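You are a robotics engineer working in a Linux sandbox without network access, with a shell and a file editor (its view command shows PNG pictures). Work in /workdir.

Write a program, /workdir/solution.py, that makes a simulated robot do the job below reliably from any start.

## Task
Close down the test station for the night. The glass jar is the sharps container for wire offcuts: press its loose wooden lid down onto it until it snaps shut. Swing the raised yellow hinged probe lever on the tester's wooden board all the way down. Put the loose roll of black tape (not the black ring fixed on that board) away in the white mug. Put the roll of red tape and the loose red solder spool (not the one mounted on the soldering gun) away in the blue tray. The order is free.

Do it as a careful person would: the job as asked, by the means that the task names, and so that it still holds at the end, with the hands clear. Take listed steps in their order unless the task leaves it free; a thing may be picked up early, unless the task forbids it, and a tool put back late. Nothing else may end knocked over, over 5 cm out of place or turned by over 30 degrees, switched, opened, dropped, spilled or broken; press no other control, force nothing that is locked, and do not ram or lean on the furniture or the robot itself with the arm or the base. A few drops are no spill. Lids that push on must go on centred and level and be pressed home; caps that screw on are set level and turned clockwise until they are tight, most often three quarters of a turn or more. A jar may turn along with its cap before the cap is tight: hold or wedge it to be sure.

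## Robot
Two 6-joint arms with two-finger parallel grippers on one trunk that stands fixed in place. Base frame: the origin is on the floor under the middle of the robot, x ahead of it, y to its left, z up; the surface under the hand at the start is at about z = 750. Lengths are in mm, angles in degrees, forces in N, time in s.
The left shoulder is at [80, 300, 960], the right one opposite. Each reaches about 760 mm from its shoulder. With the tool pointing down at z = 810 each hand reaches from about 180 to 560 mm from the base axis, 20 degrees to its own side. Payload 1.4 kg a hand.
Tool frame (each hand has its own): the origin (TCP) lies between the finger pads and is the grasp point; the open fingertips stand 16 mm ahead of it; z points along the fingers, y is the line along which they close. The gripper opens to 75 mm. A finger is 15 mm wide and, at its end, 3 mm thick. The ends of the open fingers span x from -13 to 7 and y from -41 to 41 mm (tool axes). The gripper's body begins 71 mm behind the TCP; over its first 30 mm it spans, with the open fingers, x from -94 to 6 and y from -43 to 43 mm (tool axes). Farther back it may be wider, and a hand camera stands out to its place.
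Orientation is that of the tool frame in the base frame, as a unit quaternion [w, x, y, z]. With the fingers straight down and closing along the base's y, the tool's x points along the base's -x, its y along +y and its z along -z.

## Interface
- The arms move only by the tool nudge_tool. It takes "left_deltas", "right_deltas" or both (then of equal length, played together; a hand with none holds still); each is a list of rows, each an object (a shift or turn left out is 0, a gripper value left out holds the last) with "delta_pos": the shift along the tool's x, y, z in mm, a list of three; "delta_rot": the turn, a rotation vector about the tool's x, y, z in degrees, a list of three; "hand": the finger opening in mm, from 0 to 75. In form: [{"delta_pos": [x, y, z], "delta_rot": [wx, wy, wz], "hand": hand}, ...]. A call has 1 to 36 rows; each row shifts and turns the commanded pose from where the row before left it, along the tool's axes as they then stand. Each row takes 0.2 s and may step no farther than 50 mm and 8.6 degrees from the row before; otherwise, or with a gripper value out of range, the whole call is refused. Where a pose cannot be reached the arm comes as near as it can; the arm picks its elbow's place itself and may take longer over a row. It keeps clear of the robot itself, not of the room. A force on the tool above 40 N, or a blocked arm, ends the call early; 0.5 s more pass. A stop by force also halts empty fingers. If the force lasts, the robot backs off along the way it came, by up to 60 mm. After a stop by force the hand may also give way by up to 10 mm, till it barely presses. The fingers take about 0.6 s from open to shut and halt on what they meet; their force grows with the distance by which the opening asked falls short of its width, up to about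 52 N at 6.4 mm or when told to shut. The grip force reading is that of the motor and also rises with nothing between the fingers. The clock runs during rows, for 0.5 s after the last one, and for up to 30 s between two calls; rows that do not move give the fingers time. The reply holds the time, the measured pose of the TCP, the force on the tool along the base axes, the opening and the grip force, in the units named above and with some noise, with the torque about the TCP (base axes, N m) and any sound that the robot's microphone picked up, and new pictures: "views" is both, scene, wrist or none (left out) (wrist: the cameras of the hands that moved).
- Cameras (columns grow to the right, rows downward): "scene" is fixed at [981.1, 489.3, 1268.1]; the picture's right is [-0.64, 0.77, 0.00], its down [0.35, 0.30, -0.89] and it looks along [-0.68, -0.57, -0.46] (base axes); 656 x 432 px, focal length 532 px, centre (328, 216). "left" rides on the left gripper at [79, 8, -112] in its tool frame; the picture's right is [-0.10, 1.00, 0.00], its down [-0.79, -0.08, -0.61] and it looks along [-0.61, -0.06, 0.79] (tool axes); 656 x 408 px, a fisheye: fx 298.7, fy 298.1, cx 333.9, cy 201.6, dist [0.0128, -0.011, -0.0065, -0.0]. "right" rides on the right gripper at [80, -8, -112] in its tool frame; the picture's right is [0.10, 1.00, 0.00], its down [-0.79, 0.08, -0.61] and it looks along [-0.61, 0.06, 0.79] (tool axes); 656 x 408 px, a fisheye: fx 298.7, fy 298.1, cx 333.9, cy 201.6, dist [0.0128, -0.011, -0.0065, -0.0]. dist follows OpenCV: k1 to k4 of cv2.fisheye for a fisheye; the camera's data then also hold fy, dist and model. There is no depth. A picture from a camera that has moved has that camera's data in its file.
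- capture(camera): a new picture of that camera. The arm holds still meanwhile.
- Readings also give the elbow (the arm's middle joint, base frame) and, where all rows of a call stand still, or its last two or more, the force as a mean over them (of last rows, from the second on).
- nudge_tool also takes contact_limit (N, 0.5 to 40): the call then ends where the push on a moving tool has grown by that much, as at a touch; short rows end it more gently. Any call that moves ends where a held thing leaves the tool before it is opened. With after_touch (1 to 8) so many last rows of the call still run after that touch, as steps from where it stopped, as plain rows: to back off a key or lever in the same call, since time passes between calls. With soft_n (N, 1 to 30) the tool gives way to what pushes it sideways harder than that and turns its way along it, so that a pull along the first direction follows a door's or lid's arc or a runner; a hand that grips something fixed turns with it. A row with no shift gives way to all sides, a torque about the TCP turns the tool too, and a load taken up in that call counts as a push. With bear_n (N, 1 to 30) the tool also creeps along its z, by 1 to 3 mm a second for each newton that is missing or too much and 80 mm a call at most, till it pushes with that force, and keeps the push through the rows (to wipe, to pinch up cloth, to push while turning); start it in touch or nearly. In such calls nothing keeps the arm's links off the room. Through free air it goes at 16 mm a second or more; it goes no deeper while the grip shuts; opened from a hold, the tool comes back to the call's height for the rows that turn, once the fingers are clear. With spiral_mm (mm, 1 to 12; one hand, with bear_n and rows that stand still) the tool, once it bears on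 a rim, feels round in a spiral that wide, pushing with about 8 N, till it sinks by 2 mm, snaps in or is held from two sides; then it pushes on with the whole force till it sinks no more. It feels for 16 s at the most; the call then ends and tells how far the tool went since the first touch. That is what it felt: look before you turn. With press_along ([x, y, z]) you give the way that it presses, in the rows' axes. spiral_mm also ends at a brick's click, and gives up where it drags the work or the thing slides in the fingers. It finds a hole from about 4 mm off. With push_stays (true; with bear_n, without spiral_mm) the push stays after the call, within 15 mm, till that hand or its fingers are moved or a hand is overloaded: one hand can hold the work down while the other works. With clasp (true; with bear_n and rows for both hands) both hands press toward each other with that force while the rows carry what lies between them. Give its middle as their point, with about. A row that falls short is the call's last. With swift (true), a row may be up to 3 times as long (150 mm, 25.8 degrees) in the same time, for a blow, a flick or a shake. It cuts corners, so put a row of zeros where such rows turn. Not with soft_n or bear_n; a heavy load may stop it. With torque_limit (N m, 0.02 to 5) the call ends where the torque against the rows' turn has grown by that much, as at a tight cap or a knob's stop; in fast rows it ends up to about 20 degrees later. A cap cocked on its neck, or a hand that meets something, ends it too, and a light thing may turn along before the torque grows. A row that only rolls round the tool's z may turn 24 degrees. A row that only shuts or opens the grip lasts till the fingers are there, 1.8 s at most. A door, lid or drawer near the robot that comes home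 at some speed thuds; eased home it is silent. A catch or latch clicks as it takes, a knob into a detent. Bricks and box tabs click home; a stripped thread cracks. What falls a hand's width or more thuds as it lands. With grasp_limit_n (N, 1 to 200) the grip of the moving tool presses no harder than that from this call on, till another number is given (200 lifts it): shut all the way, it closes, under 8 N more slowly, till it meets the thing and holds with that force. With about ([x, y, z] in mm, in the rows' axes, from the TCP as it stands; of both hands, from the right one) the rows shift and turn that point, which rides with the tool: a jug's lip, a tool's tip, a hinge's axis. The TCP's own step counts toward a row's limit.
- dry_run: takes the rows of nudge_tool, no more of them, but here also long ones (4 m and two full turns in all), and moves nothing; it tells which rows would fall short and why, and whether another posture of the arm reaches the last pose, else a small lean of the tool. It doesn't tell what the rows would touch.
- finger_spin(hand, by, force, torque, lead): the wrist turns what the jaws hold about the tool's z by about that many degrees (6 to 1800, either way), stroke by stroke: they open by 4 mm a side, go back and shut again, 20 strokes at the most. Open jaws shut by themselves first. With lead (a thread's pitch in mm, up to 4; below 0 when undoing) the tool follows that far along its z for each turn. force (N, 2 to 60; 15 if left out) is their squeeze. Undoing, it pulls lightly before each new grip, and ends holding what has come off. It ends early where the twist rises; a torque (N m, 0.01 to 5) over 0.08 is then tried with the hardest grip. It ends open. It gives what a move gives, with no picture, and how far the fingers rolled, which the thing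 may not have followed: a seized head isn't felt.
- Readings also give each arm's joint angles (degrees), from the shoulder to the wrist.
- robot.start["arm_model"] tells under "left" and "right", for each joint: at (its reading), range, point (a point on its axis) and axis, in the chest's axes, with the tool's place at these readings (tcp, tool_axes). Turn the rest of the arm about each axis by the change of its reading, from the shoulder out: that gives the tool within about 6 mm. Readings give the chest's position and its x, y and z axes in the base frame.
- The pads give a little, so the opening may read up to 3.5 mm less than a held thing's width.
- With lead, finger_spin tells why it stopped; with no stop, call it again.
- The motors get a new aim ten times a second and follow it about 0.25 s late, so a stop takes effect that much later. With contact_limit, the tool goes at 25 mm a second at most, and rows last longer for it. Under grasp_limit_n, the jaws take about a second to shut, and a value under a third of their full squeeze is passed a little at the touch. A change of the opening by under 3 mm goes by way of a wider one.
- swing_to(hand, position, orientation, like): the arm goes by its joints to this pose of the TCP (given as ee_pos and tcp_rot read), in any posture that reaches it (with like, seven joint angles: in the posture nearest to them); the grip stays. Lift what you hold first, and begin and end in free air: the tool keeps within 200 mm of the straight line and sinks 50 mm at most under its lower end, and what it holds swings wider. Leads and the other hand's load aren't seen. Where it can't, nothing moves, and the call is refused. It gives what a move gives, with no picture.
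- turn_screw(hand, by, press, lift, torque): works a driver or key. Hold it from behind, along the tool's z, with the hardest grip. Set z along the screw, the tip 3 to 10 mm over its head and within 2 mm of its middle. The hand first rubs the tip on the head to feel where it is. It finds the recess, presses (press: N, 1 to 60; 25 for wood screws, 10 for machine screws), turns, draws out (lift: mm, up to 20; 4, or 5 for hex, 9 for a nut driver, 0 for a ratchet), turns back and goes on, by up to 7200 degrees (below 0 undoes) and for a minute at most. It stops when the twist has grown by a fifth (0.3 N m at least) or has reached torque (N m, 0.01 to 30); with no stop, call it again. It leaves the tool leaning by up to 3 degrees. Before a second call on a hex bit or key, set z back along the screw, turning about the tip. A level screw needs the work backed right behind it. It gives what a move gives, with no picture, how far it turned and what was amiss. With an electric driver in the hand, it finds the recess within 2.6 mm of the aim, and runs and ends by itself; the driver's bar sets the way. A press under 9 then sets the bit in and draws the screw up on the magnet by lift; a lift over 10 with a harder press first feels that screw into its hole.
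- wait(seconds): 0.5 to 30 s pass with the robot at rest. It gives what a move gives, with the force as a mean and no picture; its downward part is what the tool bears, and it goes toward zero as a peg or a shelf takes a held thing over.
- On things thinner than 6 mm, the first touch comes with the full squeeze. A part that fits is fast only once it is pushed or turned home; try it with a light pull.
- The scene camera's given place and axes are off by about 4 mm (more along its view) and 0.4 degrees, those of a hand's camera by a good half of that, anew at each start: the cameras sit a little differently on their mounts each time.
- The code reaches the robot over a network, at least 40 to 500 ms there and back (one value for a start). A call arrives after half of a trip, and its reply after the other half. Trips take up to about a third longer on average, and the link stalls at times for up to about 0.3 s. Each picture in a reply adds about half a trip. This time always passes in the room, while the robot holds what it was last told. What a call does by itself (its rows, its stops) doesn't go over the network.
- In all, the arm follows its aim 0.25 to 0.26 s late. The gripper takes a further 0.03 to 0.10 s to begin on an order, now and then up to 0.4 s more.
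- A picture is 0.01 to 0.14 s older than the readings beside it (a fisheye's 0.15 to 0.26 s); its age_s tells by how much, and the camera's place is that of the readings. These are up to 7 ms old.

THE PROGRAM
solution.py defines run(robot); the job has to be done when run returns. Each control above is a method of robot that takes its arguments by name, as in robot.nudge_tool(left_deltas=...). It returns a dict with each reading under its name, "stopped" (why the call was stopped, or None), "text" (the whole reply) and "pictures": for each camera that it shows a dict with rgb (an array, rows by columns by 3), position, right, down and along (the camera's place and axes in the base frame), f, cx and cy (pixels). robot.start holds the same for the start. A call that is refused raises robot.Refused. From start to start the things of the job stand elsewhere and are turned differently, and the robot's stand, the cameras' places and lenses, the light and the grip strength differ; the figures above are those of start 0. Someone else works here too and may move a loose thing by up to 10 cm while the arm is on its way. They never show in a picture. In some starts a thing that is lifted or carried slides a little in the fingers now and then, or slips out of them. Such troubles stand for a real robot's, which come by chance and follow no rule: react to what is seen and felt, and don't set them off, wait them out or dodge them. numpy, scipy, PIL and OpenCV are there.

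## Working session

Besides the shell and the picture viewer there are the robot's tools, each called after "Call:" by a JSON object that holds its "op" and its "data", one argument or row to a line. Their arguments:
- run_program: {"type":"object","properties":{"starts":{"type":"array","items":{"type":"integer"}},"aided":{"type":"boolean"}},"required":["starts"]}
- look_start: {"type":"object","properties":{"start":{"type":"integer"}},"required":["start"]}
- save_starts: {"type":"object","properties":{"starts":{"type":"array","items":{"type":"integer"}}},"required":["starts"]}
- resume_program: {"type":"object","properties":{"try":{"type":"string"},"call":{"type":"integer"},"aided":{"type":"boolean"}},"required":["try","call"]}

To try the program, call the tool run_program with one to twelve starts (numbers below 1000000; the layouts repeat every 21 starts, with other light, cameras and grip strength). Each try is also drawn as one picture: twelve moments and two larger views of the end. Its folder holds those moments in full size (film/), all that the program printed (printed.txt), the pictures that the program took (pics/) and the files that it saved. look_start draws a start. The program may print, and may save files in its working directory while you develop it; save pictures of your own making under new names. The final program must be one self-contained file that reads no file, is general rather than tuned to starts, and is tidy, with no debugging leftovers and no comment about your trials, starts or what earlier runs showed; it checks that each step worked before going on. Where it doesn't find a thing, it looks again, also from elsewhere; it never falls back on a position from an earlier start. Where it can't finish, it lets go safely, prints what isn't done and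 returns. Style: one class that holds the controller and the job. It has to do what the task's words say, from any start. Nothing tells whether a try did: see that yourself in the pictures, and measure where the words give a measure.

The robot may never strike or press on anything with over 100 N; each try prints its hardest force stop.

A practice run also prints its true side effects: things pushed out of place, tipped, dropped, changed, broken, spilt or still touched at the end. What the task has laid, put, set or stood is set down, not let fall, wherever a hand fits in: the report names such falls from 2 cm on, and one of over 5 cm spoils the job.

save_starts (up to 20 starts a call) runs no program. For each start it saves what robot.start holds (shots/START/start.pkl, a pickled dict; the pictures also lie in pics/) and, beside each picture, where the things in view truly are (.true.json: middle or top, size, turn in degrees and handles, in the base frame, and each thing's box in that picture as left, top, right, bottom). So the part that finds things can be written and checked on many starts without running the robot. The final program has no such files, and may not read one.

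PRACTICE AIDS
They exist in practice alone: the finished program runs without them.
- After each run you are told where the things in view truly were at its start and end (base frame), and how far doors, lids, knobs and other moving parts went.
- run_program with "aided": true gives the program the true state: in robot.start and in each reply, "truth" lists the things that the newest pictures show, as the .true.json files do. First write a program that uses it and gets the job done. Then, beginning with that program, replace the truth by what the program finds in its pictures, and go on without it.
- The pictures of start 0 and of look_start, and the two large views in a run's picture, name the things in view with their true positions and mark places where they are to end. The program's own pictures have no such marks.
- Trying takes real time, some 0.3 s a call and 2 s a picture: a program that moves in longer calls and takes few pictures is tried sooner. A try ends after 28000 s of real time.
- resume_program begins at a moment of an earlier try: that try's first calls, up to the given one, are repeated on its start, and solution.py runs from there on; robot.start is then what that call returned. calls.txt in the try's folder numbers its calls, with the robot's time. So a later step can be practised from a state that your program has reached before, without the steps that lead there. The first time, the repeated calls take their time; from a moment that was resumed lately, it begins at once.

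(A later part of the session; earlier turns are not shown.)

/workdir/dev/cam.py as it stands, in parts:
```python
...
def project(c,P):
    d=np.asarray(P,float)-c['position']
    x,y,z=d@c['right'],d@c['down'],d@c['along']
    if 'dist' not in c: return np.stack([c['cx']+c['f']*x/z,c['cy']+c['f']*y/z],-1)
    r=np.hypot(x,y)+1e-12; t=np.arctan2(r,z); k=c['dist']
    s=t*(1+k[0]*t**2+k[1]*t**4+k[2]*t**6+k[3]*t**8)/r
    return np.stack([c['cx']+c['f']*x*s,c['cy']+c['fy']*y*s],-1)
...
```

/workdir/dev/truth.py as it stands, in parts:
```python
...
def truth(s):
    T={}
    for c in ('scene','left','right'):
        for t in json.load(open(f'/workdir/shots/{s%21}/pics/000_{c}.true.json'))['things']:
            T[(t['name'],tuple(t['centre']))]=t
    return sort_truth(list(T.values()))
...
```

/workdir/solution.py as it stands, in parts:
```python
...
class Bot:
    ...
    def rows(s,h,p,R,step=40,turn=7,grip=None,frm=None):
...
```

View /workdir/dev/z.png

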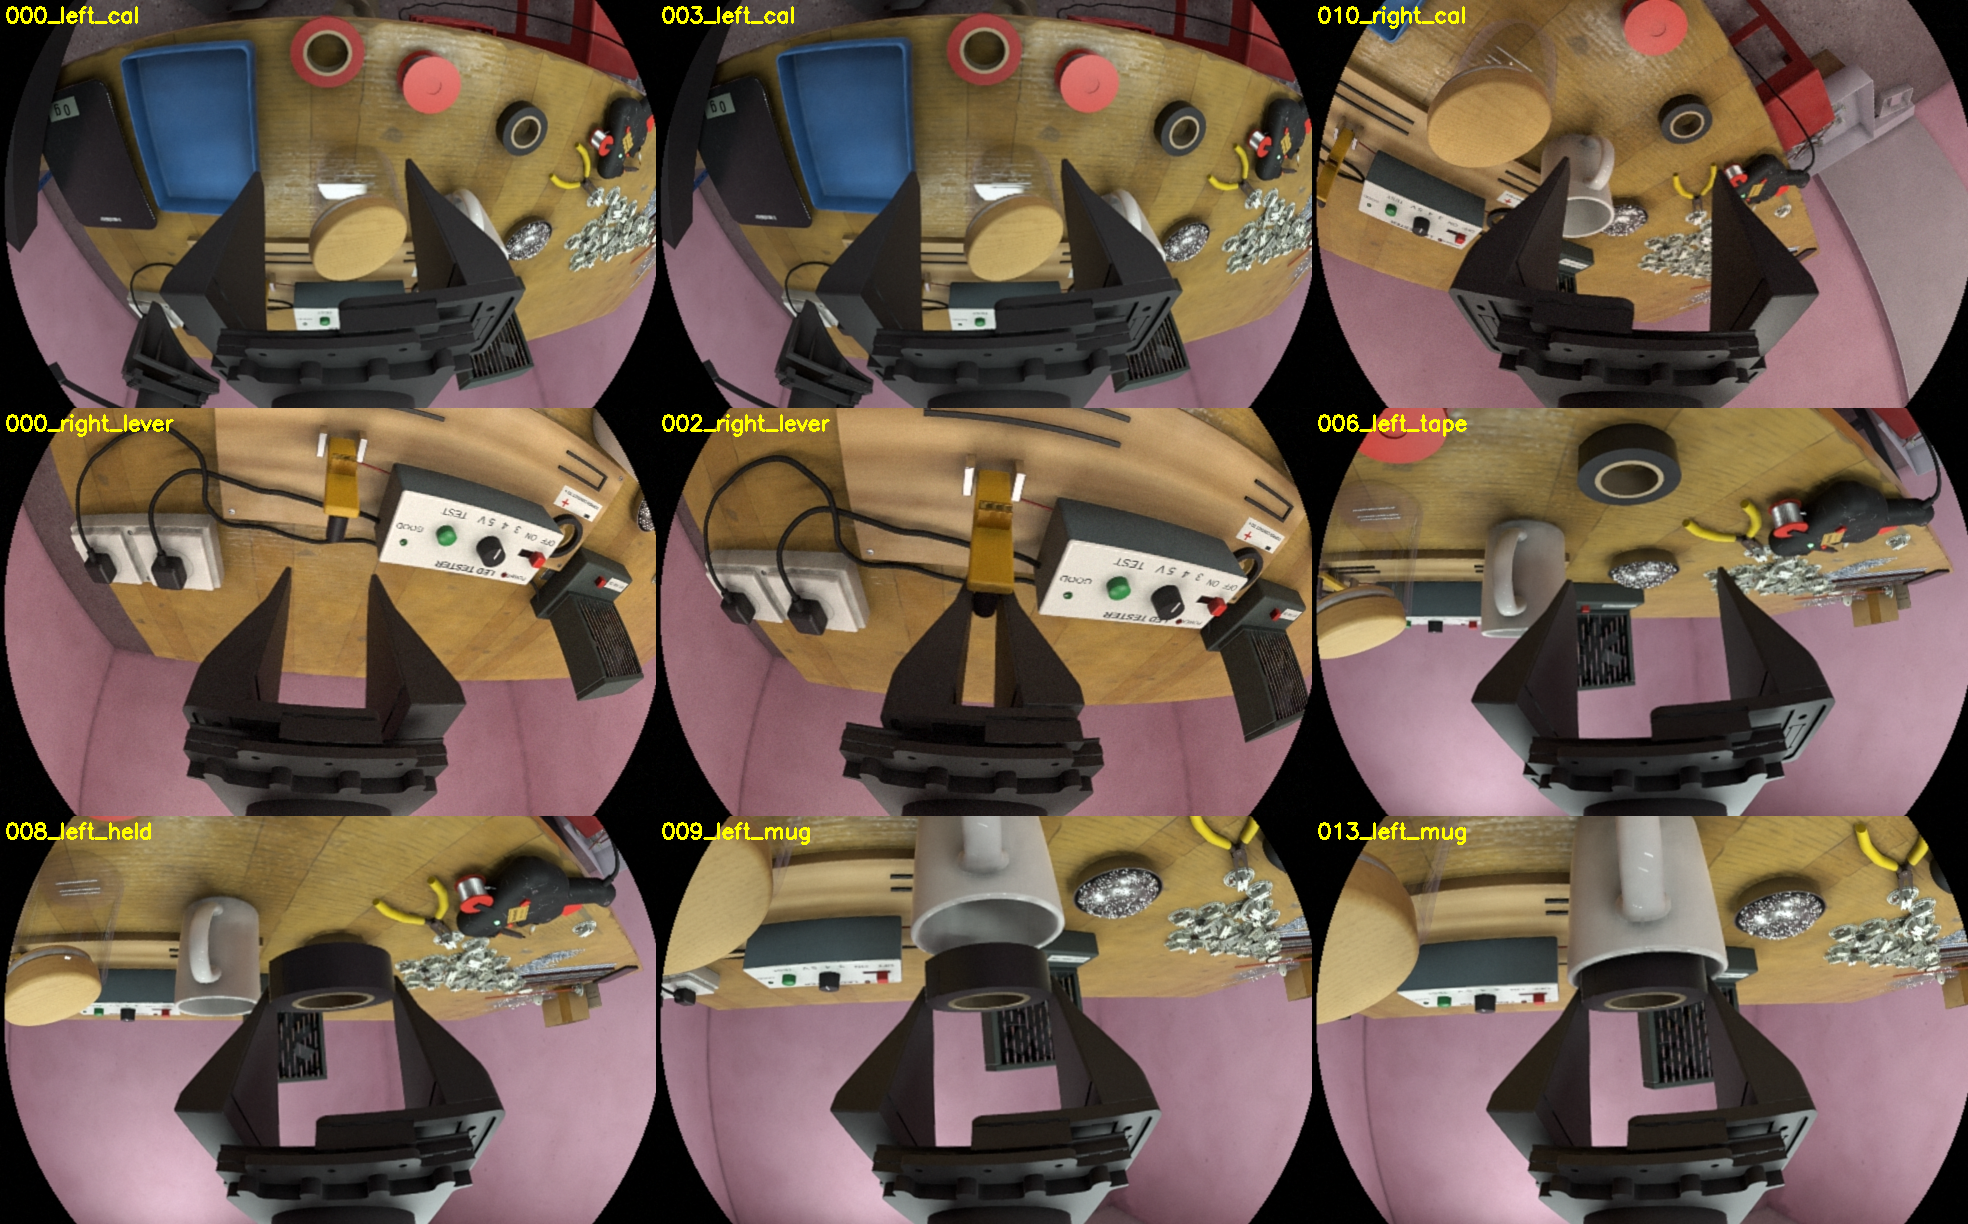

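```bash
cd /workdir; for r in 007 009 010; do echo "=== $r"; sed -n '/^def run/,$p' runs/${r}_start1/solution.py; cut -c1-220 runs/${r}_start1/printed.txt | head -48; done
```

```text
=== 007
def run(robot):
    b=Bot(robot); h='right'
    lid=np.array(th(robot.start,'lid')[0]['centre']); jar=np.array(th(robot.start,'glass storage jar')[0]['centre'])
    hi=unit((lid-jar)*[1,1,0]); T=np.array([2,0,16.])
    P=jar+hi*70; R=tool(az(h,P),20); tip=R@T
    P[2]=900
    b.show=lambda *a:None
    def rep(r,tag):
        p,Rm=b.pose(h); t=th(r,'lid')[0]; j=th(r,'glass storage jar')[0]
        print(tag,t['centre'],t['tilt'],j['centre'],j['tilt'],r.get(h+'_mean force'),extra(r),'tip',p+Rm@T-jar*[1,1,0])
    b.move(h,b.cmd[h][0]*[1,1,0]+[0,0,940],tool(0,15),grip=0)
    b.move(h,P-tip,R)
    P[2]=842
    b.move(h,P-tip,R,step=10)
    for d in (60,56,53,50,47,44,41,38,35):
        P=jar+hi*d; P[2]=842
        rep(b.move(h,P-tip,R,step=2,hold=2,views='scene'),f'd{d}')
    b.snap(h,'lid')
    P=jar+hi*60; P[2]=842; b.move(h,P-tip,R,step=10); P[2]=890; rep(b.move(h,P-tip,R,views='scene'),'up'); b.snap(h,'lid')
    P=jar+hi*8; P[2]=890; b.move(h,P-tip,R); P[2]=848; b.move(h,P-tip,R,step=5)
    for F in (4,8,12,16,20,24):
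        p,Rm=b.pose(h); P[2]=(p+Rm@T)[2]
        q=ik(h,P-tip,R)[0]
        qc=q+np.degrees(torques(h,q,[0,0,-F],T)/K)
        pc,Rc=fk(h,qc)[:2]
        r=b.move(h,pc,Rc,step=5,hold=2,views='scene'); rep(r,f'F{F}')
        if r['stopped']: b.cmd[h]=b.pose(h); break
    b.move(h,P-tip,R,step=10)
    b.move(h,b.cmd[h][0]+[0,0,60]); r=b.snap('scene'); print(th(r,'lid')); b.snap(h,'lid')
d60 [492.0, -32.0, 844.0] 19 [495.0, -28.0, 792.0] 0 [-5.08, -3.47, -0.3] [] tip [-35.5 -49.3 844.8]
d56 [492.0, -32.0, 844.0] 19 [495.0, -28.0, 792.0] 0 [-6.63, -4.51, -0.21] [] tip [-33.7 -46.7 845.5]
d53 [492.0, -32.0, 844.0] 19 [495.0, -28.0, 792.0] 0 [-6.38, -4.71, 0.15] [] tip [-33.9 -46.8 845.5]
d50 [493.0, -31.0, 844.0] 18 [496.0, -28.0, 792.0] 0 [-6.45, -4.84, 0.27] [] tip [-32.7 -46.4 845.1]
d47 [495.0, -29.0, 844.0] 17 [498.0, -26.0, 792.0] 0 [-6.93, -5.17, 0.36] [] tip [-31.1 -44.6 844.5]
d44 [497.0, -26.0, 844.0] 17 [500.0, -23.0, 792.0] 0 [-5.26, -4.32, 0.23] [] tip [-28.4 -42.1 844.3]
d41 [499.0, -24.0, 844.0] 16 [501.0, -21.0, 792.0] 0 [-5.53, -4.46, 0.72] [] tip [-26.5 -40.3 844.1]
d38 [501.0, -20.0, 844.0] 16 [503.0, -18.0, 792.0] 0 [-4.88, -4.55, -0.33] [] tip [-25.  -37.3 844.2]
d35 [502.0, -18.0, 844.0] 16 [505.0, -16.0, 792.0] 0 [-5.66, -4.65, -0.05] [] tip [-23.  -35.  844.3]
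up [502.0, -18.0, 842.0] 12 [505.0, -16.0, 792.0] 0 None [] tip [-37.4 -49.3 882.7]
F4 [502.0, -18.0, 843.0] 11 [505.0, -16.0, 792.0] 0 [-4.81, -3.3, 1.96] [] tip [ -1.5  -5.7 859.2]
F8 [502.0, -18.0, 842.0] 11 [505.0, -16.0, 792.0] 0 [-3.38, -2.25, 6.59] [] tip [ -1.4  -5.6 858.4]
F12 [502.0, -18.0, 842.0] 11 [505.0, -16.0, 792.0] 0 [-3.38, -2.18, 9.95] [] tip [ -2.   -6.1 857.6]
F16 [502.0, -18.0, 842.0] 11 [505.0, -16.0, 792.0] 0 [-0.57, -0.26, 15.48] [] tip [ -2.5  -6.1 856.7]
F20 [502.0, -18.0, 842.0] 11 [505.0, -16.0, 792.0] 0 [-1.33, -1.9, 19.09] [] tip [ -3.2  -6.5 855.4]
F24 [502.0, -18.0, 842.0] 11 [505.0, -16.0, 792.0] 0 [-2.71, -1.35, 22.98] [] tip [ -4.8  -8.2 853. ]
[{'name': 'lid', 'centre': [502.0, -18.0, 842.0], 'size': [90.0, 90.0, 25.0], 'yaw': -133.0, 'tilt': 11, 'foot_top_z': [821.0, 864.0]}]
=== 009
def run(robot):
    b=Bot(robot); h='right'
    lid=np.array(th(robot.start,'lid')[0]['centre']); jar=np.array(th(robot.start,'glass storage jar')[0]['centre'])
    hi=unit([-1,-1,0]); T=np.array([2,0,16.])
    P=jar+hi*36+[-4,4,0]; R=tool(az(h,P),20); tip=R@T
    P[2]=900
    b.show=lambda *a:None
    def rep(r,tag):
        p,Rm=b.pose(h); t=th(r,'lid')[0]; j=th(r,'glass storage jar')[0]
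        print(tag,t['centre'],t['tilt'],j['centre'],j['tilt'],r.get(h+'_mean force'),extra(r),'tip',p+Rm@T-jar*[1,1,0])
    b.move(h,b.cmd[h][0]*[1,1,0]+[0,0,940],tool(0,15),grip=0)
    b.move(h,P-tip,R)
    P[2]=858
    rep(b.move(h,P-tip,R,step=5,views='scene'),'down')
    def press(F,tag):
        p,Rm=b.pose(h); P[2]=(p+Rm@T)[2]
        q=ik(h,P-tip,R)[0]
        qc=q+np.degrees(torques(h,q,[0,0,-F],T)/K)
        pc,Rc=fk(h,qc)[:2]
        r=b.move(h,pc,Rc,step=4,hold=2,views='scene'); rep(r,tag)
    press(4,'F4'); press(4,'F4'); b.snap(h,'lid')
    for d in range(8):
        P-=hi*3; press(4,f'drag{d}')
    b.snap(h,'lid')
    P=jar+hi*8+[-4,4,0]; P[2]=890; b.move(h,b.cmd[h][0]+[0,0,45],R); rep(b.move(h,P-tip,R,views='scene'),'up'); P[2]=845; b.move(h,P-tip,R,step=5)
    for F in (4,8,12,16,20,24): press(F,f'F{F}')
    b.move(h,P-tip,R,step=10)
    b.move(h,b.cmd[h][0]+[0,0,60]); r=b.snap('scene'); print(th(r,'lid')); b.snap(h,'lid')
down [492.0, -32.0, 843.0] 13 [495.0, -28.0, 792.0] 0 None [] tip [-28.9 -20.8 865.2]
F4 [491.0, -32.0, 847.0] 0 [495.0, -28.0, 792.0] 0 [-5.04, -3.14, 0.88] [] tip [-33.1 -24.  859.8]
F4 [491.0, -32.0, 847.0] 0 [495.0, -28.0, 792.0] 0 [0.79, 0.72, 4.57] [] tip [-33.1 -24.  859.6]
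drag0 [491.0, -32.0, 847.0] 0 [495.0, -28.0, 792.0] 0 [-6.47, -3.99, 3.03] [] tip [-33.2 -23.5 859.5]
drag1 [491.0, -32.0, 847.0] 0 [495.0, -28.0, 792.0] 0 [-6.68, -4.58, 3.51] [] tip [-33.3 -23.  859.5]
drag2 [491.0, -32.0, 847.0] 0 [495.0, -28.0, 792.0] 0 [-7.13, -4.45, 3.82] [] tip [-33.3 -22.7 859.4]
drag3 [492.0, -32.0, 847.0] 0 [495.0, -28.0, 792.0] 0 [-6.51, -4.59, 3.57] [] tip [-32.  -21.2 859.4]
drag4 [492.0, -32.0, 846.0] 2 [495.0, -28.0, 792.0] 0 [-8.72, -5.43, 3.29] [] tip [-30.  -19.8 859.9]
drag5 [493.0, -30.0, 843.0] 9 [495.0, -28.0, 792.0] 0 [-6.42, -4.73, 3.45] [] tip [-25.6 -15.8 860.7]
drag6 [493.0, -30.0, 843.0] 9 [495.0, -28.0, 792.0] 0 [-6.92, -4.76, 2.62] [] tip [-23.  -14.1 860.3]
drag7 [493.0, -30.0, 843.0] 9 [495.0, -28.0, 792.0] 0 [-6.66, -4.96, 2.44] [] tip [-19.8 -10.7 859.9]
up [493.0, -30.0, 843.0] 9 [495.0, -28.0, 792.0] 0 None [] tip [ -7.7  -2.  896.8]
F4 [493.0, -30.0, 843.0] 10 [495.0, -28.0, 792.0] 0 [-3.98, -2.4, 1.79] [] tip [ -6.4  -0.1 856.9]
F8 [493.0, -30.0, 843.0] 10 [495.0, -28.0, 792.0] 0 [-3.42, -2.0, 6.06] [] tip [ -6.8  -0.8 855.9]
F12 [493.0, -30.0, 843.0] 10 [495.0, -28.0, 792.0] 0 [-3.88, -2.29, 10.42] [] tip [ -7.   -1.4 854.9]
F16 [493.0, -30.0, 842.0] 10 [495.0, -28.0, 792.0] 0 [-0.22, -0.54, 15.58] [] tip [ -7.9  -0.9 854.2]
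F20 [493.0, -31.0, 842.0] 10 [495.0, -28.0, 792.0] 0 [-1.9, -1.13, 19.45] [] tip [ -9.   -1.6 853.1]
F24 [493.0, -31.0, 842.0] 11 [495.0, -28.0, 792.0] 0 [-2.41, -1.48, 22.67] [] tip [-10.   -3.3 850.4]
[{'name': 'lid', 'centre': [493.0, -31.0, 842.0], 'size': [90.0, 90.0, 25.0], 'yaw': -136.0, 'tilt': 12, 'foot_top_z': [821.0, 864.0]}]
=== 010
def run(robot):
    b=Bot(robot); h='right'
    lid=np.array(th(robot.start,'lid')[0]['centre']); jar=np.array(th(robot.start,'glass storage jar')[0]['centre'])
    hi=unit([-1,-1,0]); T=np.array([2,0,16.])
    P=jar+hi*45+[-4,4,0]; R=tool(az(h,P),20); tip=R@T
    P[2]=900
    b.show=lambda *a:None
    def rep(r,tag):
        p,Rm=b.pose(h); t=th(r,'lid')[0]; j=th(r,'glass storage jar')[0]
        print(tag,t['centre'],t['tilt'],j['centre'],j['tilt'],r.get(h+'_mean force'),extra(r),'tip',p+Rm@T-jar*[1,1,0])
    b.move(h,b.cmd[h][0]*[1,1,0]+[0,0,940],tool(0,15),grip=0)
    b.move(h,P-tip,R)
    P[2]=858
    rep(b.move(h,P-tip,R,step=5,views='scene'),'down')
    def press(F,tag):
        p,Rm=b.pose(h); P[2]=(p+Rm@T)[2]
        q=ik(h,P-tip,R)[0]
        qc=q+np.degrees(torques(h,q,[0,0,-F],T)/K)
        pc,Rc=fk(h,qc)[:2]
        r=b.move(h,pc,Rc,step=4,hold=2,views='scene'); rep(r,tag)
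    press(4,'F4'); press(4,'F4'); b.snap(h,'lid')
    for d in range(8):
        P-=hi*3; press(4,f'drag{d}')
    b.snap(h,'lid')
    P=jar+hi*8+[-4,4,0]; P[2]=890; b.move(h,b.cmd[h][0]+[0,0,45],R); rep(b.move(h,P-tip,R,views='scene'),'up'); P[2]=845; b.move(h,P-tip,R,step=5)
    for F in (4,8,12,16,20,24): press(F,f'F{F}')
    b.move(h,P-tip,R,step=10)
    b.move(h,b.cmd[h][0]+[0,0,60]); r=b.snap('scene'); print(th(r,'lid')); b.snap(h,'lid')
down [492.0, -31.0, 843.0] 13 [495.0, -28.0, 792.0] 0 None [] tip [-35.8 -26.8 865.4]
F4 [492.0, -32.0, 846.0] 1 [495.0, -28.0, 792.0] 0 [-0.16, 0.04, 1.41] [] tip [-42.4 -31.4 857.6]
F4 [492.0, -32.0, 847.0] 0 [495.0, -28.0, 792.0] 0 [2.84, 2.08, 6.69] [] tip [-43.  -31.5 856.7]
drag0 [492.0, -32.0, 847.0] 0 [495.0, -28.0, 792.0] 0 [-6.78, -3.97, 3.6] [] tip [-42.9 -31.1 856.6]
drag1 [492.0, -32.0, 847.0] 0 [495.0, -28.0, 792.0] 0 [-7.92, -5.04, 4.1] [] tip [-42.8 -31.  856.6]
drag2 [495.0, -28.0, 838.0] 0 [495.0, -28.0, 792.0] 0 [-3.63, -2.29, 1.63] [] tip [-40.1 -28.  848.8]
drag3 [495.0, -28.0, 839.0] 3 [495.0, -28.0, 792.0] 0 [-3.66, -2.81, 4.79] [] tip [-39.9 -28.  846.8]
drag4 [497.0, -27.0, 839.0] 2 [496.0, -28.0, 792.0] 0 [-7.89, -4.77, 4.67] [] tip [-38.7 -27.  846.3]
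drag5 [499.0, -26.0, 839.0] 2 [498.0, -26.0, 792.0] 0 [-7.14, -4.81, 5.0] [] tip [-36.7 -25.2 846.7]
drag6 [501.0, -25.0, 839.0] 2 [500.0, -25.0, 792.0] 0 [-6.94, -4.74, 4.68] [] tip [-35.  -24.  846.5]
drag7 [505.0, -22.0, 839.0] 2 [504.0, -22.0, 792.0] 0 [-7.08, -5.75, 4.5] [] tip [-31.3 -21.1 846.6]
up [504.0, -22.0, 838.0] 0 [504.0, -22.0, 792.0] 0 None [] tip [ -7.6  -3.2 895.3]
F4 [504.0, -22.0, 838.0] 0 [504.0, -22.0, 792.0] 0 [-4.57, -3.86, 1.93] [] tip [ -9.   -1.3 851.3]
F8 [504.0, -22.0, 837.0] 0 [504.0, -22.0, 792.0] 0 [0.23, -0.07, 7.49] ['heard: snap'] tip [ -9.5  -2.4 849.1]
F12 [504.0, -22.0, 837.0] 0 [504.0, -22.0, 792.0] 0 [0.51, 0.15, 12.31] [] tip [ -9.8  -2.5 848.3]
F16 [504.0, -22.0, 837.0] 0 [504.0, -22.0, 792.0] 0 [0.54, -0.27, 16.27] [] tip [-10.4  -2.6 847.3]
F20 [504.0, -22.0, 837.0] 1 [504.0, -22.0, 792.0] 0 [0.7, 0.35, 20.85] [] tip [-10.6  -3.3 846.5]
F24 [504.0, -22.0, 837.0] 1 [504.0, -22.0, 792.0] 0 [0.48, -0.18, 24.34] [] tip [-12.7  -4.3 844. ]
[{'name': 'lid', 'centre': [504.0, -22.0, 837.0], 'size': [90.0, 90.0, 25.0], 'yaw': -135.0, 'tilt': 0, 'foot_top_z': [824.0, 850.0]}]
```

```bash
cd /workdir; sed -n '/^def run/,$p' runs/011_start1/solution.py | head -40; cat > dev/a_col.py <<'E'
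import sys,pickle,glob,numpy as np,cv2
sys.path.insert(0,'dev')
from cam import project; from truth import truth
np.set_printoptions(precision=2,suppress=True,linewidth=170)
S=sorted(int(p.split('/')[1]) for p in glob.glob('shots/*/start.pkl'))
D={}; ch=[]
for s in S:
    st=pickle.load(open(f'shots/{s}/start.pkl','rb')); c=st['pictures']['scene']; t=truth(s); ch.append(st['chest position'])
    im=cv2.blur(c['rgb'],(3,3)).astype(float)
    def at(P):
        uv=project(c,np.atleast_2d(P)).round().astype(int); uv=np.clip(uv,0,[655,431]); return np.median(im[uv[:,1],uv[:,0]],0)
    e=(c['position']-t['mug'])*[1,1,0]; e/=np.linalg.norm(e)
    g=np.random.default_rng(0).uniform(-1,1,(60,3))*[1,1,0]
    L={'table':at((t['red']+t['black'])/2*[1,1,0]+[0,0,750]+g*80),'lid':at(t['jar']*[1,1,0]+[0,0,856]+g*15),'mug':at(t['mug']+e*38+g*15),'spool':at(t['spool']+[0,0,14]+g*8),'black':at(t['black']+e*31+g*4),'tray':at(t['tray']*[1,1,0]+[0,0,760]+g*40)}
    if 'pivot' in t:
        f=np.cross([0,0,1],t['axis']); L['board']=at(t['pivot']*[1,1,0]+[0,0,762]+f*55+t['axis']*120+g*15)
    L['median']=np.median(im.reshape(-1,3),0)
    for k,v in L.items(): D.setdefault(k,[]).append(v)
print('chest',np.ptp(ch,axis=0))
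for k,v in D.items():
    v=np.array(v); s=v.sum(1)
    print(k,'mean/3',np.percentile(s/3,[2,50,98]),'(R-G)/s',np.percentile((v[:,0]-v[:,1])/s,[2,50,98]),'(G-B)/s',np.percentile((v[:,1]-v[:,2])/s,[2,50,98]))
E
python3 dev/a_col.py
```

```text
def run(robot):
    b=Bot(robot); h='right'
    b.show=lambda *a:None
    def settle(h,p,R,n=2,**kw):
        off=np.zeros(3); b.move(h,p,R,**kw)
        for i in range(n):
            off+=np.clip(p-b.pose(h)[0],-8,8); b.move(h,p+off,R)
        print('settle',p,b.pose(h)[0]-p)
    L=th(robot.start,'probe lever')[0]; piv=np.array(L['pivot']); ax=unit(L['axis']); fr=np.cross([0,0,1],ax)
    def peg(a):
        a=np.radians(a); return piv+76.7*(fr*np.cos(a)+np.array([0,0,1])*np.sin(a))+16*(-fr*np.sin(a)+np.array([0,0,1])*np.cos(a))
    R=tool(-45,15); o=R@[1,0,6.]
    print(reach(h,peg(95)-o+[0,0,45],R))
    b.move(h,b.cmd[h][0]*[1,1,0]+[0,0,930],tool(0,15),grip=40)
    b.move(h,peg(95)-o+[0,0,45],R); b.snap(h,'lever')
    settle(h,peg(95)-o,R,step=10); b.snap(h,'lever')
    b.grip(h,0,grasp_limit_n=10); b.snap(h,'lever')
    def rep(r,tag): print(tag,th(r,'probe lever')[0]['now'],r[h+'_grip_width'],r[h+'_contact_force'],b.pose(h)[0]-b.cmd[h][0],extra(r))
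    for a in (85,75,65,55,45): rep(b.move(h,peg(a)-o,R,step=5,views='scene'),a)
    b.grip(h,30); rep(b.move(h,peg(45)-o,R,hold=5,views='scene'),'open'); b.snap(h,'lever'); b.grip(h,0)
    for a in (35,25,15,5,-5,-12): rep(b.move(h,peg(a)-o,R,step=5,views='scene'),a)
    b.snap(h,'lever'); b.grip(h,30); rep(b.move(h,peg(0)-o+[0,0,80],R,views='scene'),'up'); b.snap(h,'lever')
    b.move(h,[350,-300,930],tool(0,10))
    h='left'
    tp=np.array(max(th(robot.start,'insulating tape'),key=lambda t:t['centre'][1])['centre']); m=th(robot.start,'mug')[0]
    a=np.radians(m['yaw']); mug=np.array(m['centre'])-18.8*np.array([np.cos(a),np.sin(a),0])
    R=tool(az(h,tp),42); o=R@[0,0,7.]
    b.move(h,b.cmd[h][0]*[1,1,0]+[0,0,930],tool(0,15))
    b.move(h,tp-o+[0,0,70],R); b.snap(h,'tape')
    settle(h,tp-o+[0,0,3],R,step=10); b.snap(h,'tape')
    r=b.grip(h,0,grasp_limit_n=20); print(r[h+'_grip_width'])
    b.move(h,tp-o+[0,0,120],R,step=20); b.snap(h,'held')
    R=tool(az(h,mug),42); o=R@[0,0,7.]; mug[2]=875; print(reach(h,mug-o,R))
    settle(h,mug-o,R,step=20); b.snap(h,'mug'); r=b.snap('scene','mug'); print(th(r,'insulating tape'),mug)
    t=[t for t in th(r,'insulating tape') if t['centre'][2]>800][0]
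    p=b.pose(h)[0]+(mug-t['centre'])*[1,1,0]
    settle(h,p,R); r=b.snap('scene','mug'); print(th(r,'insulating tape'))
    settle(h,p-[0,0,25],R,n=1,step=4); r=b.snap('scene','mug'); b.snap(h,'mug'); print(th(r,'insulating tape'))
    r=b.grip(h,70); print(extra(r))
    r=b.move(h,p+[0,0,30],R,step=10); print(extra(r)); b.snap(h,'mug')
chest [0.4 0.5 0.4]
table mean/3 [ 80.21 102.25 138.4 ] (R-G)/s [0.06 0.1  0.16] (G-B)/s [0.06 0.14 0.17]
lid mean/3 [159.1  179.   205.74] (R-G)/s [0.03 0.06 0.08] (G-B)/s [0.12 0.13 0.14]
mug mean/3 [117.73 142.08 171.15] (R-G)/s [0.01 0.04 0.05] (G-B)/s [0.02 0.04 0.05]
spool mean/3 [ 94.77 106.   126.47] (R-G)/s [0.42 0.48 0.51] (G-B)/s [0.03 0.04 0.05]
black mean/3 [15.86 22.67 95.29] (R-G)/s [0.04 0.09 0.16] (G-B)/s [0.07 0.16 0.2 ]
tray mean/3 [ 74.82 123.83 196.87] (R-G)/s [-0.15 -0.03  0.08] (G-B)/s [-0.15 -0.02  0.14]
board mean/3 [129.79 148.17 175.94] (R-G)/s [-0.01  0.07  0.09] (G-B)/s [0.01 0.12 0.13]
median mean/3 [ 81.86  92.5  114.68] (R-G)/s [0.05 0.08 0.11] (G-B)/s [0.03 0.05 0.07]
```

```bash
cd /workdir; python3 - <<'E'
import pickle,numpy as np
st=pickle.load(open('shots/1/start.pkl','rb'))
print(st.keys())
for h in ('left','right'):
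    m=st['arm_model'][h]
    print([ (j['range']) for j in (m['joints'] if 'joints' in m else m)] if True else '')
print(st['text'][:1500])
import json
for t in json.load(open('shots/1/pics/000_scene.true.json'))['things']: print({k:v for k,v in t.items() if k!='box'})
E
```

```text
dict_keys(['stopped', 'text', 'clock', 'left_ee_pos', 'left_tcp_rot', 'left_contact_force', 'left_ft_torque', 'left_grip_width', 'left_grasp_force', 'left_joint angles', 'left_elbow', 'right_ee_pos', 'right_tcp_rot', 'right_contact_force', 'right_ft_torque', 'right_grip_width', 'right_grasp_force', 'right_joint angles', 'right_elbow', 'chest position', 'chest axes', 'pictures', 'arm_model'])Traceback (most recent call last):
  File "<stdin>", line 6, in <module>
TypeError: string indices must be integers, not 'str'
```

```bash
cd /workdir; python3 - <<'E'
import pickle,numpy as np
st=pickle.load(open('shots/1/start.pkl','rb'))
print(st['arm_model']['left'])
import json
for t in json.load(open('shots/1/pics/000_scene.true.json'))['things']: print({k:v for k,v in t.items() if k!='box'})
E
```

```text
{'at': [-0.01, 26.55, 0.0, 92.98, 60.75, 90.34, -0.33], 'range': [[-148.0, 173.0], [-88.0, 118.0], [0.0, 0.0], [2.0, 175.0], [-88.0, 88.0], [2.0, 178.0], [-118.0, 118.0]], 'point': [[60.0, 300.0, -40.9], [80.0, 300.0, 0.0], [80.0, 300.0, 0.0], [198.0, 300.0, 236.2], [440.7, 300.0, 167.6], [479.9, 300.0, 93.4], [440.2, 300.2, 58.3]], 'axis': [[0.0, 0.0, -1.0], [-0.0001, 1.0, 0.0], [0.0, 0.0, 0.0], [-0.0001, 1.0, 0.0], [-0.0001, 1.0, 0.0], [1.0, 0.0001, -0.0049], [0.0049, -0.0059, 1.0]], 'slides': [False, False, False, False, False, False, False], 'tcp': [395.6, 301.3, -72.5], 'tool_axes': [[-1.0, 0.0057, 0.005], [0.0057, 1.0, 0.0059], [-0.0049, 0.0059, -1.0]]}
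{'name': 'glass storage jar', 'centre': [495.0, -28.0, 792.0], 'size': [90.0, 90.0, 84.0], 'yaw': -135.0, 'tilt': 0, 'foot_top_z': [750.0, 834.0]}
{'name': 'probe lever', 'centre': [534.0, -246.0, 823.0], 'handles': [[546.0, -257.0, 853.0]], 'moves': 'turns', 'axis': [0.71, 0.71, 0.0], 'pivot': [530.0, -241.0, 778.0], 'now': 95.0, 'shut_open': [0.0, 95.0]}
{'name': 'insulating tape', 'centre': [571.0, 159.0, 759.0], 'size': [62.0, 62.0, 19.0], 'yaw': -49.0, 'tilt': 0, 'foot_top_z': [750.0, 769.0]}
{'name': 'mug', 'centre': [615.0, 37.0, 797.0], 'size': [116.0, 78.0, 95.0], 'yaw': 151.0, 'tilt': 0, 'foot_top_z': [750.0, 845.0], 'handles': [[568.0, 63.0, 805.0]]}
{'name': 'solder spool', 'centre': [453.0, 99.0, 764.0], 'size': [54.0, 54.0, 28.0], 'yaw': -76.0, 'tilt': 0, 'foot_top_z': [750.0, 778.0]}
{'name': 'blue tray', 'centre': [333.0, -101.0, 765.0], 'size': [130.0, 190.0, 30.0], 'yaw': -139.0, 'tilt': 0, 'foot_top_z': [750.0, 780.0]}
{'name': 'insulating tape', 'centre': [372.0, 49.0, 759.0], 'size': [62.0, 62.0, 19.0], 'yaw': -125.0, 'tilt': 0, 'foot_top_z': [750.0, 769.0]}
{'name': 'led tester cord', 'centre': [514.0, -343.0, 776.0], 'corners': [[495.0, -438.0, 798.0], [607.0, -256.0, 782.0], [607.0, -256.0, 782.0], [455.0, -391.0, 786.0]], 'top_z': 799.0}
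{'name': 'kitchen scale', 'centre': [226.0, -247.0, 759.0], 'size': [170.0, 220.0, 18.0], 'yaw': -135.0, 'tilt': 0, 'foot_top_z': [750.0, 768.0]}
{'name': 'fume fan cord', 'centre': [576.0, -314.0, 761.0], 'corners': [[865.0, -125.0, 765.0], [853.0, -123.0, 760.0], [369.0, -428.0, 763.0], [424.0, -509.0, 798.0]], 'top_z': 800.0}
{'name': 'led tester plug', 'centre': [516.0, -460.0, 787.0], 'size': [34.0, 36.0, 43.0], 'yaw': -135.0, 'tilt': 0, 'foot_top_z': [765.0, 808.0]}
{'name': 'fume fan plug', 'centre': [445.0, -530.0, 787.0], 'size': [34.0, 36.0, 43.0], 'yaw': -135.0, 'tilt': 0, 'foot_top_z': [765.0, 808.0]}
{'name': 'test button', 'centre': [625.0, -206.0, 817.0], 'handles': [[625.0, -206.0, 822.0]], 'moves': 'slides', 'axis': [0.0, 0.0, -1.0], 'now': -0.0, 'shut_open': [0.0, 4.0]}
{'name': 'soldering gun plug', 'centre': [455.0, 125.0, 665.0], 'size': [34.0, 36.0, 43.0], 'yaw': -135.0, 'tilt': 90, 'foot_top_z': [647.0, 683.0]}
{'name': 'lid', 'centre': [492.0, -32.0, 844.0], 'size': [90.0, 90.0, 25.0], 'yaw': -135.0, 'tilt': 19, 'foot_top_z': [817.0, 871.0]}
{'name': 'gun power switch', 'centre': [664.0, 307.0, 786.0], 'handles': [[664.0, 307.0, 787.0]], 'moves': 'slides', 'axis': [-0.88, 0.47, 0.0], 'now': 8.0, 'shut_open': [0.0, 8.0]}
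```

```bash
cd /workdir; cat > dev/p1.py <<'E'
"""Close down the test station: snap the jar's lid shut, lower the probe lever, and put the
black tape in the mug and the red tape and the solder spool in the tray.

Lengths are in mm, angles in degrees, forces in N. Positions are in the robot's base frame.
"""
import itertools
from types import SimpleNamespace

import cv2
import numpy as np
from scipy.ndimage import gaussian_filter1d
from scipy.spatial.transform import Rotation

TABLE = 750.0
UP = np.array([0.0, 0.0, 1.0])

# ---------------------------------------------------------------------------- arm and hand

HANDS = ('left', 'right')
SHOULDER = {'left': np.array([60.0, 300.0, 960.0]), 'right': np.array([60.0, -300.0, 960.0])}
SHOULDER_OFFSET, UPPER_ARM, FOREARM, WRIST_LINK, ELBOW_OFFSET = 20.0, 264.0, 252.2, 73.9, 13.75
WRIST_TO_TCP = np.array([44.0, 0.0, 166.4])
# Joints: shoulder turn, shoulder pitch, elbow, wrist pitch, wrist side, wrist roll.
JOINT_MIN = np.array([-100.0, -40.0, 26.0, -85.0, -80.0, -113.0])
JOINT_MAX = np.array([100.0, 110.0, 165.0, 85.0, 80.0, 113.0])
JOINT_STIFFNESS = np.array([80.0, 80.0, 80.0, 12.0, 12.0, 12.0])  # N m per radian
JOINT_LAG = np.array([0.2, 0.9, 0.2, 0.15, 0.25, 0.2])  # how far friction holds a joint back
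FINGERTIP = np.array([2.0, 0.0, 16.0])
# Cross-sections of a finger along the tool's z: (z, least x, greatest x, thickness).
FINGER = np.array([(-70, -92, 7, 24), (-52, -92, 7, 24), (-40, -58, 7, 19),
                   (-20, -32, 7, 12), (0, -15, 7, 6), (16, -3, 7, 2.5)], float)
FULL_OPENING = 75.0


def rot(vector):
    return Rotation.from_rotvec(np.radians(vector)).as_matrix()


def rotation_vector(matrix):
    return np.degrees(Rotation.from_matrix(matrix).as_rotvec())


def direction(heading):
    return np.array([np.cos(np.radians(heading)), np.sin(np.radians(heading)), 0.0])


def bearing(vector):
    return float(np.degrees(np.arctan2(vector[1], vector[0])))


def distance(a, b):
    """Horizontal distance between two points."""
    return float(np.hypot(a[0] - b[0], a[1] - b[1]))


def at_height(point, z):
    return np.array([point[0], point[1], z], float)


def tool_axes(heading, tilt):
    """Fingers down, closing across the heading, and swung toward the heading by the tilt."""
    return rot([0, 0, heading]) @ rot([0, -tilt, 0]) @ np.diag([-1.0, 1.0, -1.0])


def inverse_kinematics(hand, position, axes):
    """Joint angles for a pose. Beyond the arm's reach the elbow comes out straight."""
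    wrist = position - axes @ WRIST_TO_TCP - SHOULDER[hand]
    turn = bearing(wrist)
    out, z = direction(turn), axes[:, 2]
    side = np.arcsin(np.clip(z @ direction(turn + 90), -1, 1))
    pitch = np.arctan2(z @ out, z[2]) % (2 * np.pi)
    u = wrist @ out - SHOULDER_OFFSET - WRIST_LINK * np.sin(pitch)
    v = wrist[2] - WRIST_LINK * np.cos(pitch)
    cosine = (u * u + v * v - UPPER_ARM ** 2 - FOREARM ** 2) / (2 * UPPER_ARM * FOREARM)
    bend = np.arccos(np.clip(cosine, -1, 1))
    shoulder = np.arctan2(u, v) - np.arctan2(FOREARM * np.sin(bend), UPPER_ARM + FOREARM * np.cos(bend))
    elbow = bend + np.radians(ELBOW_OFFSET)
    unrolled = np.cos(pitch) * out - np.sin(pitch) * UP
    roll = np.arctan2(axes[:, 0] @ np.cross(z, unrolled), axes[:, 0] @ unrolled)
    return np.r_[turn, np.degrees([shoulder, elbow, pitch - shoulder - elbow, side, roll])]


def forward_kinematics(hand, q):
    """The tool's position and axes, and a point on and the direction of each joint's axis."""
    plane = rot([0, 0, q[0]])
    shoulder = SHOULDER[hand] + SHOULDER_OFFSET * plane[:, 0]
    elbow = shoulder + UPPER_ARM * (plane @ rot([0, q[1], 0]))[:, 2]
    knuckle = elbow + FOREARM * (plane @ rot([0, q[1] + q[2] - ELBOW_OFFSET, 0]))[:, 2]
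    link = plane @ rot([0, q[1] + q[2] + q[3], 0])
    wrist = knuckle + WRIST_LINK * link[:, 2]
    axes = link @ rot([-q[4], 0, 0]) @ rot([0, 0, q[5]])
    points = np.array([SHOULDER[hand], shoulder, elbow, knuckle, wrist, wrist])
    hinges = np.array([UP, plane[:, 1], plane[:, 1], plane[:, 1], -link[:, 0], axes[:, 2]])
    return wrist + axes @ WRIST_TO_TCP, axes, points, hinges


def press_offsets(hand, q, force):
    """How far each soft joint must be commanded past its angle for the fingertips to press down."""
    position, axes, points, hinges = forward_kinematics(hand, q)
    moments = np.cross(position + axes @ FINGERTIP - points, -force * UP) / 1000
    return np.degrees((hinges * moments).sum(1) / JOINT_STIFFNESS)


def reachable(hand, position, axes, margin=3.0):
    q = inverse_kinematics(hand, position, axes)
    spare = margin * np.array([1, 1, 3, 1, 1, 1])
    return bool(np.all(q > JOINT_MIN + spare) and np.all(q < JOINT_MAX - spare))


def box_points(xs, ys, zs):
    return np.array(list(itertools.product(xs, ys, zs)), float)


def finger_points(opening, side):
    """Points on one finger (side 1 or -1), in the tool frame."""
    points = []
    for z in (16, 11, 6, 0, -7, -14, -22, -31, -40, -46, -52, -70):
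        low, high, thickness = (np.interp(z, FINGER[:, 0], FINGER[:, i]) for i in (1, 2, 3))
        inner = side * opening / 2
        points.append(box_points(np.linspace(low, high, 4), (inner, inner + side * thickness), [z]))
    return np.concatenate(points)


def hand_points(opening):
    """Points on the fingers, the gripper's body and its camera, in the tool frame."""
    body = box_points(np.linspace(-94, 6, 5), np.linspace(-43, 43, 5), (-70, -95))
    camera = box_points((72, 104), (-24, 0, 24), (-106, -138))
    bracket = box_points((25, 50), (-10, 10), [-120])
    return np.concatenate([finger_points(opening, 1), finger_points(opening, -1), body, camera, bracket])


def clearance(points, posts):
    """Least distance from the points to upright cylinders, given as rows (x, y, radius, top)."""
    if len(posts) == 0:
        return np.inf
    aside = np.linalg.norm(points[:, None, :2] - posts[:, :2], axis=2) - posts[:, 2]
    above = points[:, None, 2] - posts[:, 3]
    outside = np.hypot(np.maximum(aside, 0), np.maximum(above, 0))
    return float((outside + np.minimum(np.maximum(aside, above), 0)).min())

E
cat > dev/d1.py <<'E'
import pickle
np.set_printoptions(precision=1,suppress=True,linewidth=170)
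def sort_truth(L,o):
    tapes=sorted([t for t in L if t['name']=='insulating tape'],key=lambda t:t['centre'][1])
    if len(tapes)==2: o['red'],o['black']=[np.array(t['centre']) for t in tapes]
    for t in L:
        c=np.array(t['centre'])
        if t['name']=='solder spool': o['spool']=c
        if t['name']=='mug': o['mug']=c-18.8*direction(t['yaw']); o['mug_yaw']=t['yaw']
        if t['name']=='glass storage jar': o['jar']=c
        if t['name']=='lid': o['lid']=c
        if t['name']=='blue tray': o['tray']=c; o['tray_yaw']=t['yaw']
        if t['name']=='probe lever': o['pivot']=np.array(t['pivot']); o['axis']=np.array(t['axis'])
    return o
class M:
    def __init__(s,robot):
        s.robot=robot; s.state=robot.start; s.aim={h:s.pose(h) for h in HANDS}; s.sent=dict(s.aim); s.bias={h:np.zeros(6) for h in HANDS}; s.n=0; s.T=sort_truth(robot.start['truth'],{}); s.log=[]
    def pose(s,h):
        w,x,y,z=s.state[h+'_tcp_rot']; return np.array(s.state[h+'_ee_pos'],float),Rotation.from_quat([x,y,z,w]).as_matrix()
    def move(s,h,p,R,step=28,opening=None,hold=0):
        p0,R0=s.aim[h]; w=rotation_vector(R0.T@R); n=max(1,int(np.ceil(max(np.linalg.norm(p-p0)/step,np.linalg.norm(w)/5.5))))
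        prev=inverse_kinematics(h,*s.pose(h)); rows=[]
        for i in range(1,n+1):
            q=np.clip(inverse_kinematics(h,p0+(p-p0)*i/n,R0@rot(w*i/n)),JOINT_MIN,JOINT_MAX)
            pc,Rc=forward_kinematics(h,q+JOINT_LAG*np.tanh((q-prev)/.15)-s.bias[h])[:2]; prev=q
            a,A=s.sent[h]; dw=rotation_vector(A.T@Rc); k=int(np.ceil(max(np.linalg.norm(pc-a)/48,np.linalg.norm(dw)/8.4,1)))
            for j in range(k):
                rows.append({'delta_pos':((A@rot(dw*j/k)).T@(pc-a)/k).tolist(),'delta_rot':(dw/k).tolist()})
            s.sent[h]=(pc,Rc)
        if opening is not None: rows[0]['hand']=float(opening)
        rows+=[{'delta_pos':[0,0,0]}]*hold
        for i in range(0,len(rows),36):
            s.state=s.robot.nudge_tool(**{h+'_deltas':rows[i:i+36]})
            if s.state['stopped'] or 'reach' in s.state['text']: print('STOP',s.state['stopped'],[l for l in s.state['text'].split('\n') if 'reach' in l])
        s.aim[h]=(p,R); e=inverse_kinematics(h,*s.pose(h))-q
        s.log.append((h,step,n,s.pose(h)[0]-forward_kinematics(h,q)[0],e)); return e
    def settle(s,h,p,R,step=10):
        for i in range(3):
            s.bias[h]+=.6*s.move(h,p,R,step); 
    def snap(s,cam,tag):
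        r=s.robot.capture(camera=cam); s.T=sort_truth([t for t in r['truth'] if t['name']!='insulating tape'],s.T)
        pickle.dump({'pic':r['pictures'][cam],'cam':cam,'tag':tag,'state':{k:v for k,v in s.state.items() if k not in('pictures','truth')},'truth':r['truth'],'T':dict(s.T)},open(f'snap_{s.n:03d}_{cam}_{tag}.pkl','wb')); s.n+=1
def least_tilt(h,head,point,offs,lo=10):
    for t in range(lo,60,3):
        R=tool_axes(head,t)
        if all(reachable(h,point-R@np.array(o,float),R) for o in offs): return R
    return R
def run(robot):
    m=M(robot); T=m.T
    def park(h): sg=1 if h=='left' else -1; m.move(h,np.array([300,330*sg,980.]),tool_axes(0,10))
    for h in HANDS: m.move(h,at_height(m.aim[h][0],960),tool_axes(0,15)); park(h)
    m.snap('scene','all')
    h='right'
    m.move(h,np.array([380,-130,990.]),tool_axes(20,5)); m.snap(h,'survey')
    ax=T['axis']; fr=np.cross(UP,ax); peg=T['pivot']+76.4*UP-22.6*fr
    R=least_tilt(h,bearing(-fr),peg,[(1,0,6),(1,0,110)],15)
    for d in (110,40): m.settle(h,peg-R@np.array([1,0,6.+d]),R,20); m.snap(h,f'lever{d}')
    m.move(h,peg-R@np.array([1,0,116.]),R)
    edge=at_height(T['jar']-ax*44,871); R=least_tilt(h,bearing(ax),edge,[(2,0,16),(2,0,110)],18)
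    for d in (95,25): m.settle(h,edge-R@np.array([2,0,16.+d]),R,20); m.snap(h,f'lid{d}')
    m.move(h,edge-R@np.array([2,0,111.]),R); park(h)
    h='left'
    m.move(h,np.array([400,130,990.]),tool_axes(-20,5)); m.snap(h,'survey')
    p=T['tray']; R=least_tilt(h,bearing(p-SHOULDER[h]),p,[(0,0,7),(0,0,160)],15); m.settle(h,p-R@np.array([0,0,160.]),R,25); m.snap(h,'tray')
    for k in ('red','spool','black'):
        p=T[k]; R=least_tilt(h,bearing(p-SHOULDER[h]),p,[(0,0,7),(0,0,140)],15)
        for d in (140,55): m.settle(h,p-R@np.array([0,0,7.+d]),R,20); m.snap(h,f'{k}{d}')
        m.move(h,p-R@np.array([0,0,147.]),R)
    p=at_height(T['mug'],880); R=least_tilt(h,bearing(p-SHOULDER[h]),p,[(0,0,7)],15)
    for d in (90,0): m.settle(h,p-R@np.array([0,0,7.+d]),R,20); m.snap(h,f'mug{d}')
    pickle.dump(m.log,open('log.pkl','wb'))
E
cat dev/p1.py dev/d1.py > solution.py
```

```text
(no output)
```

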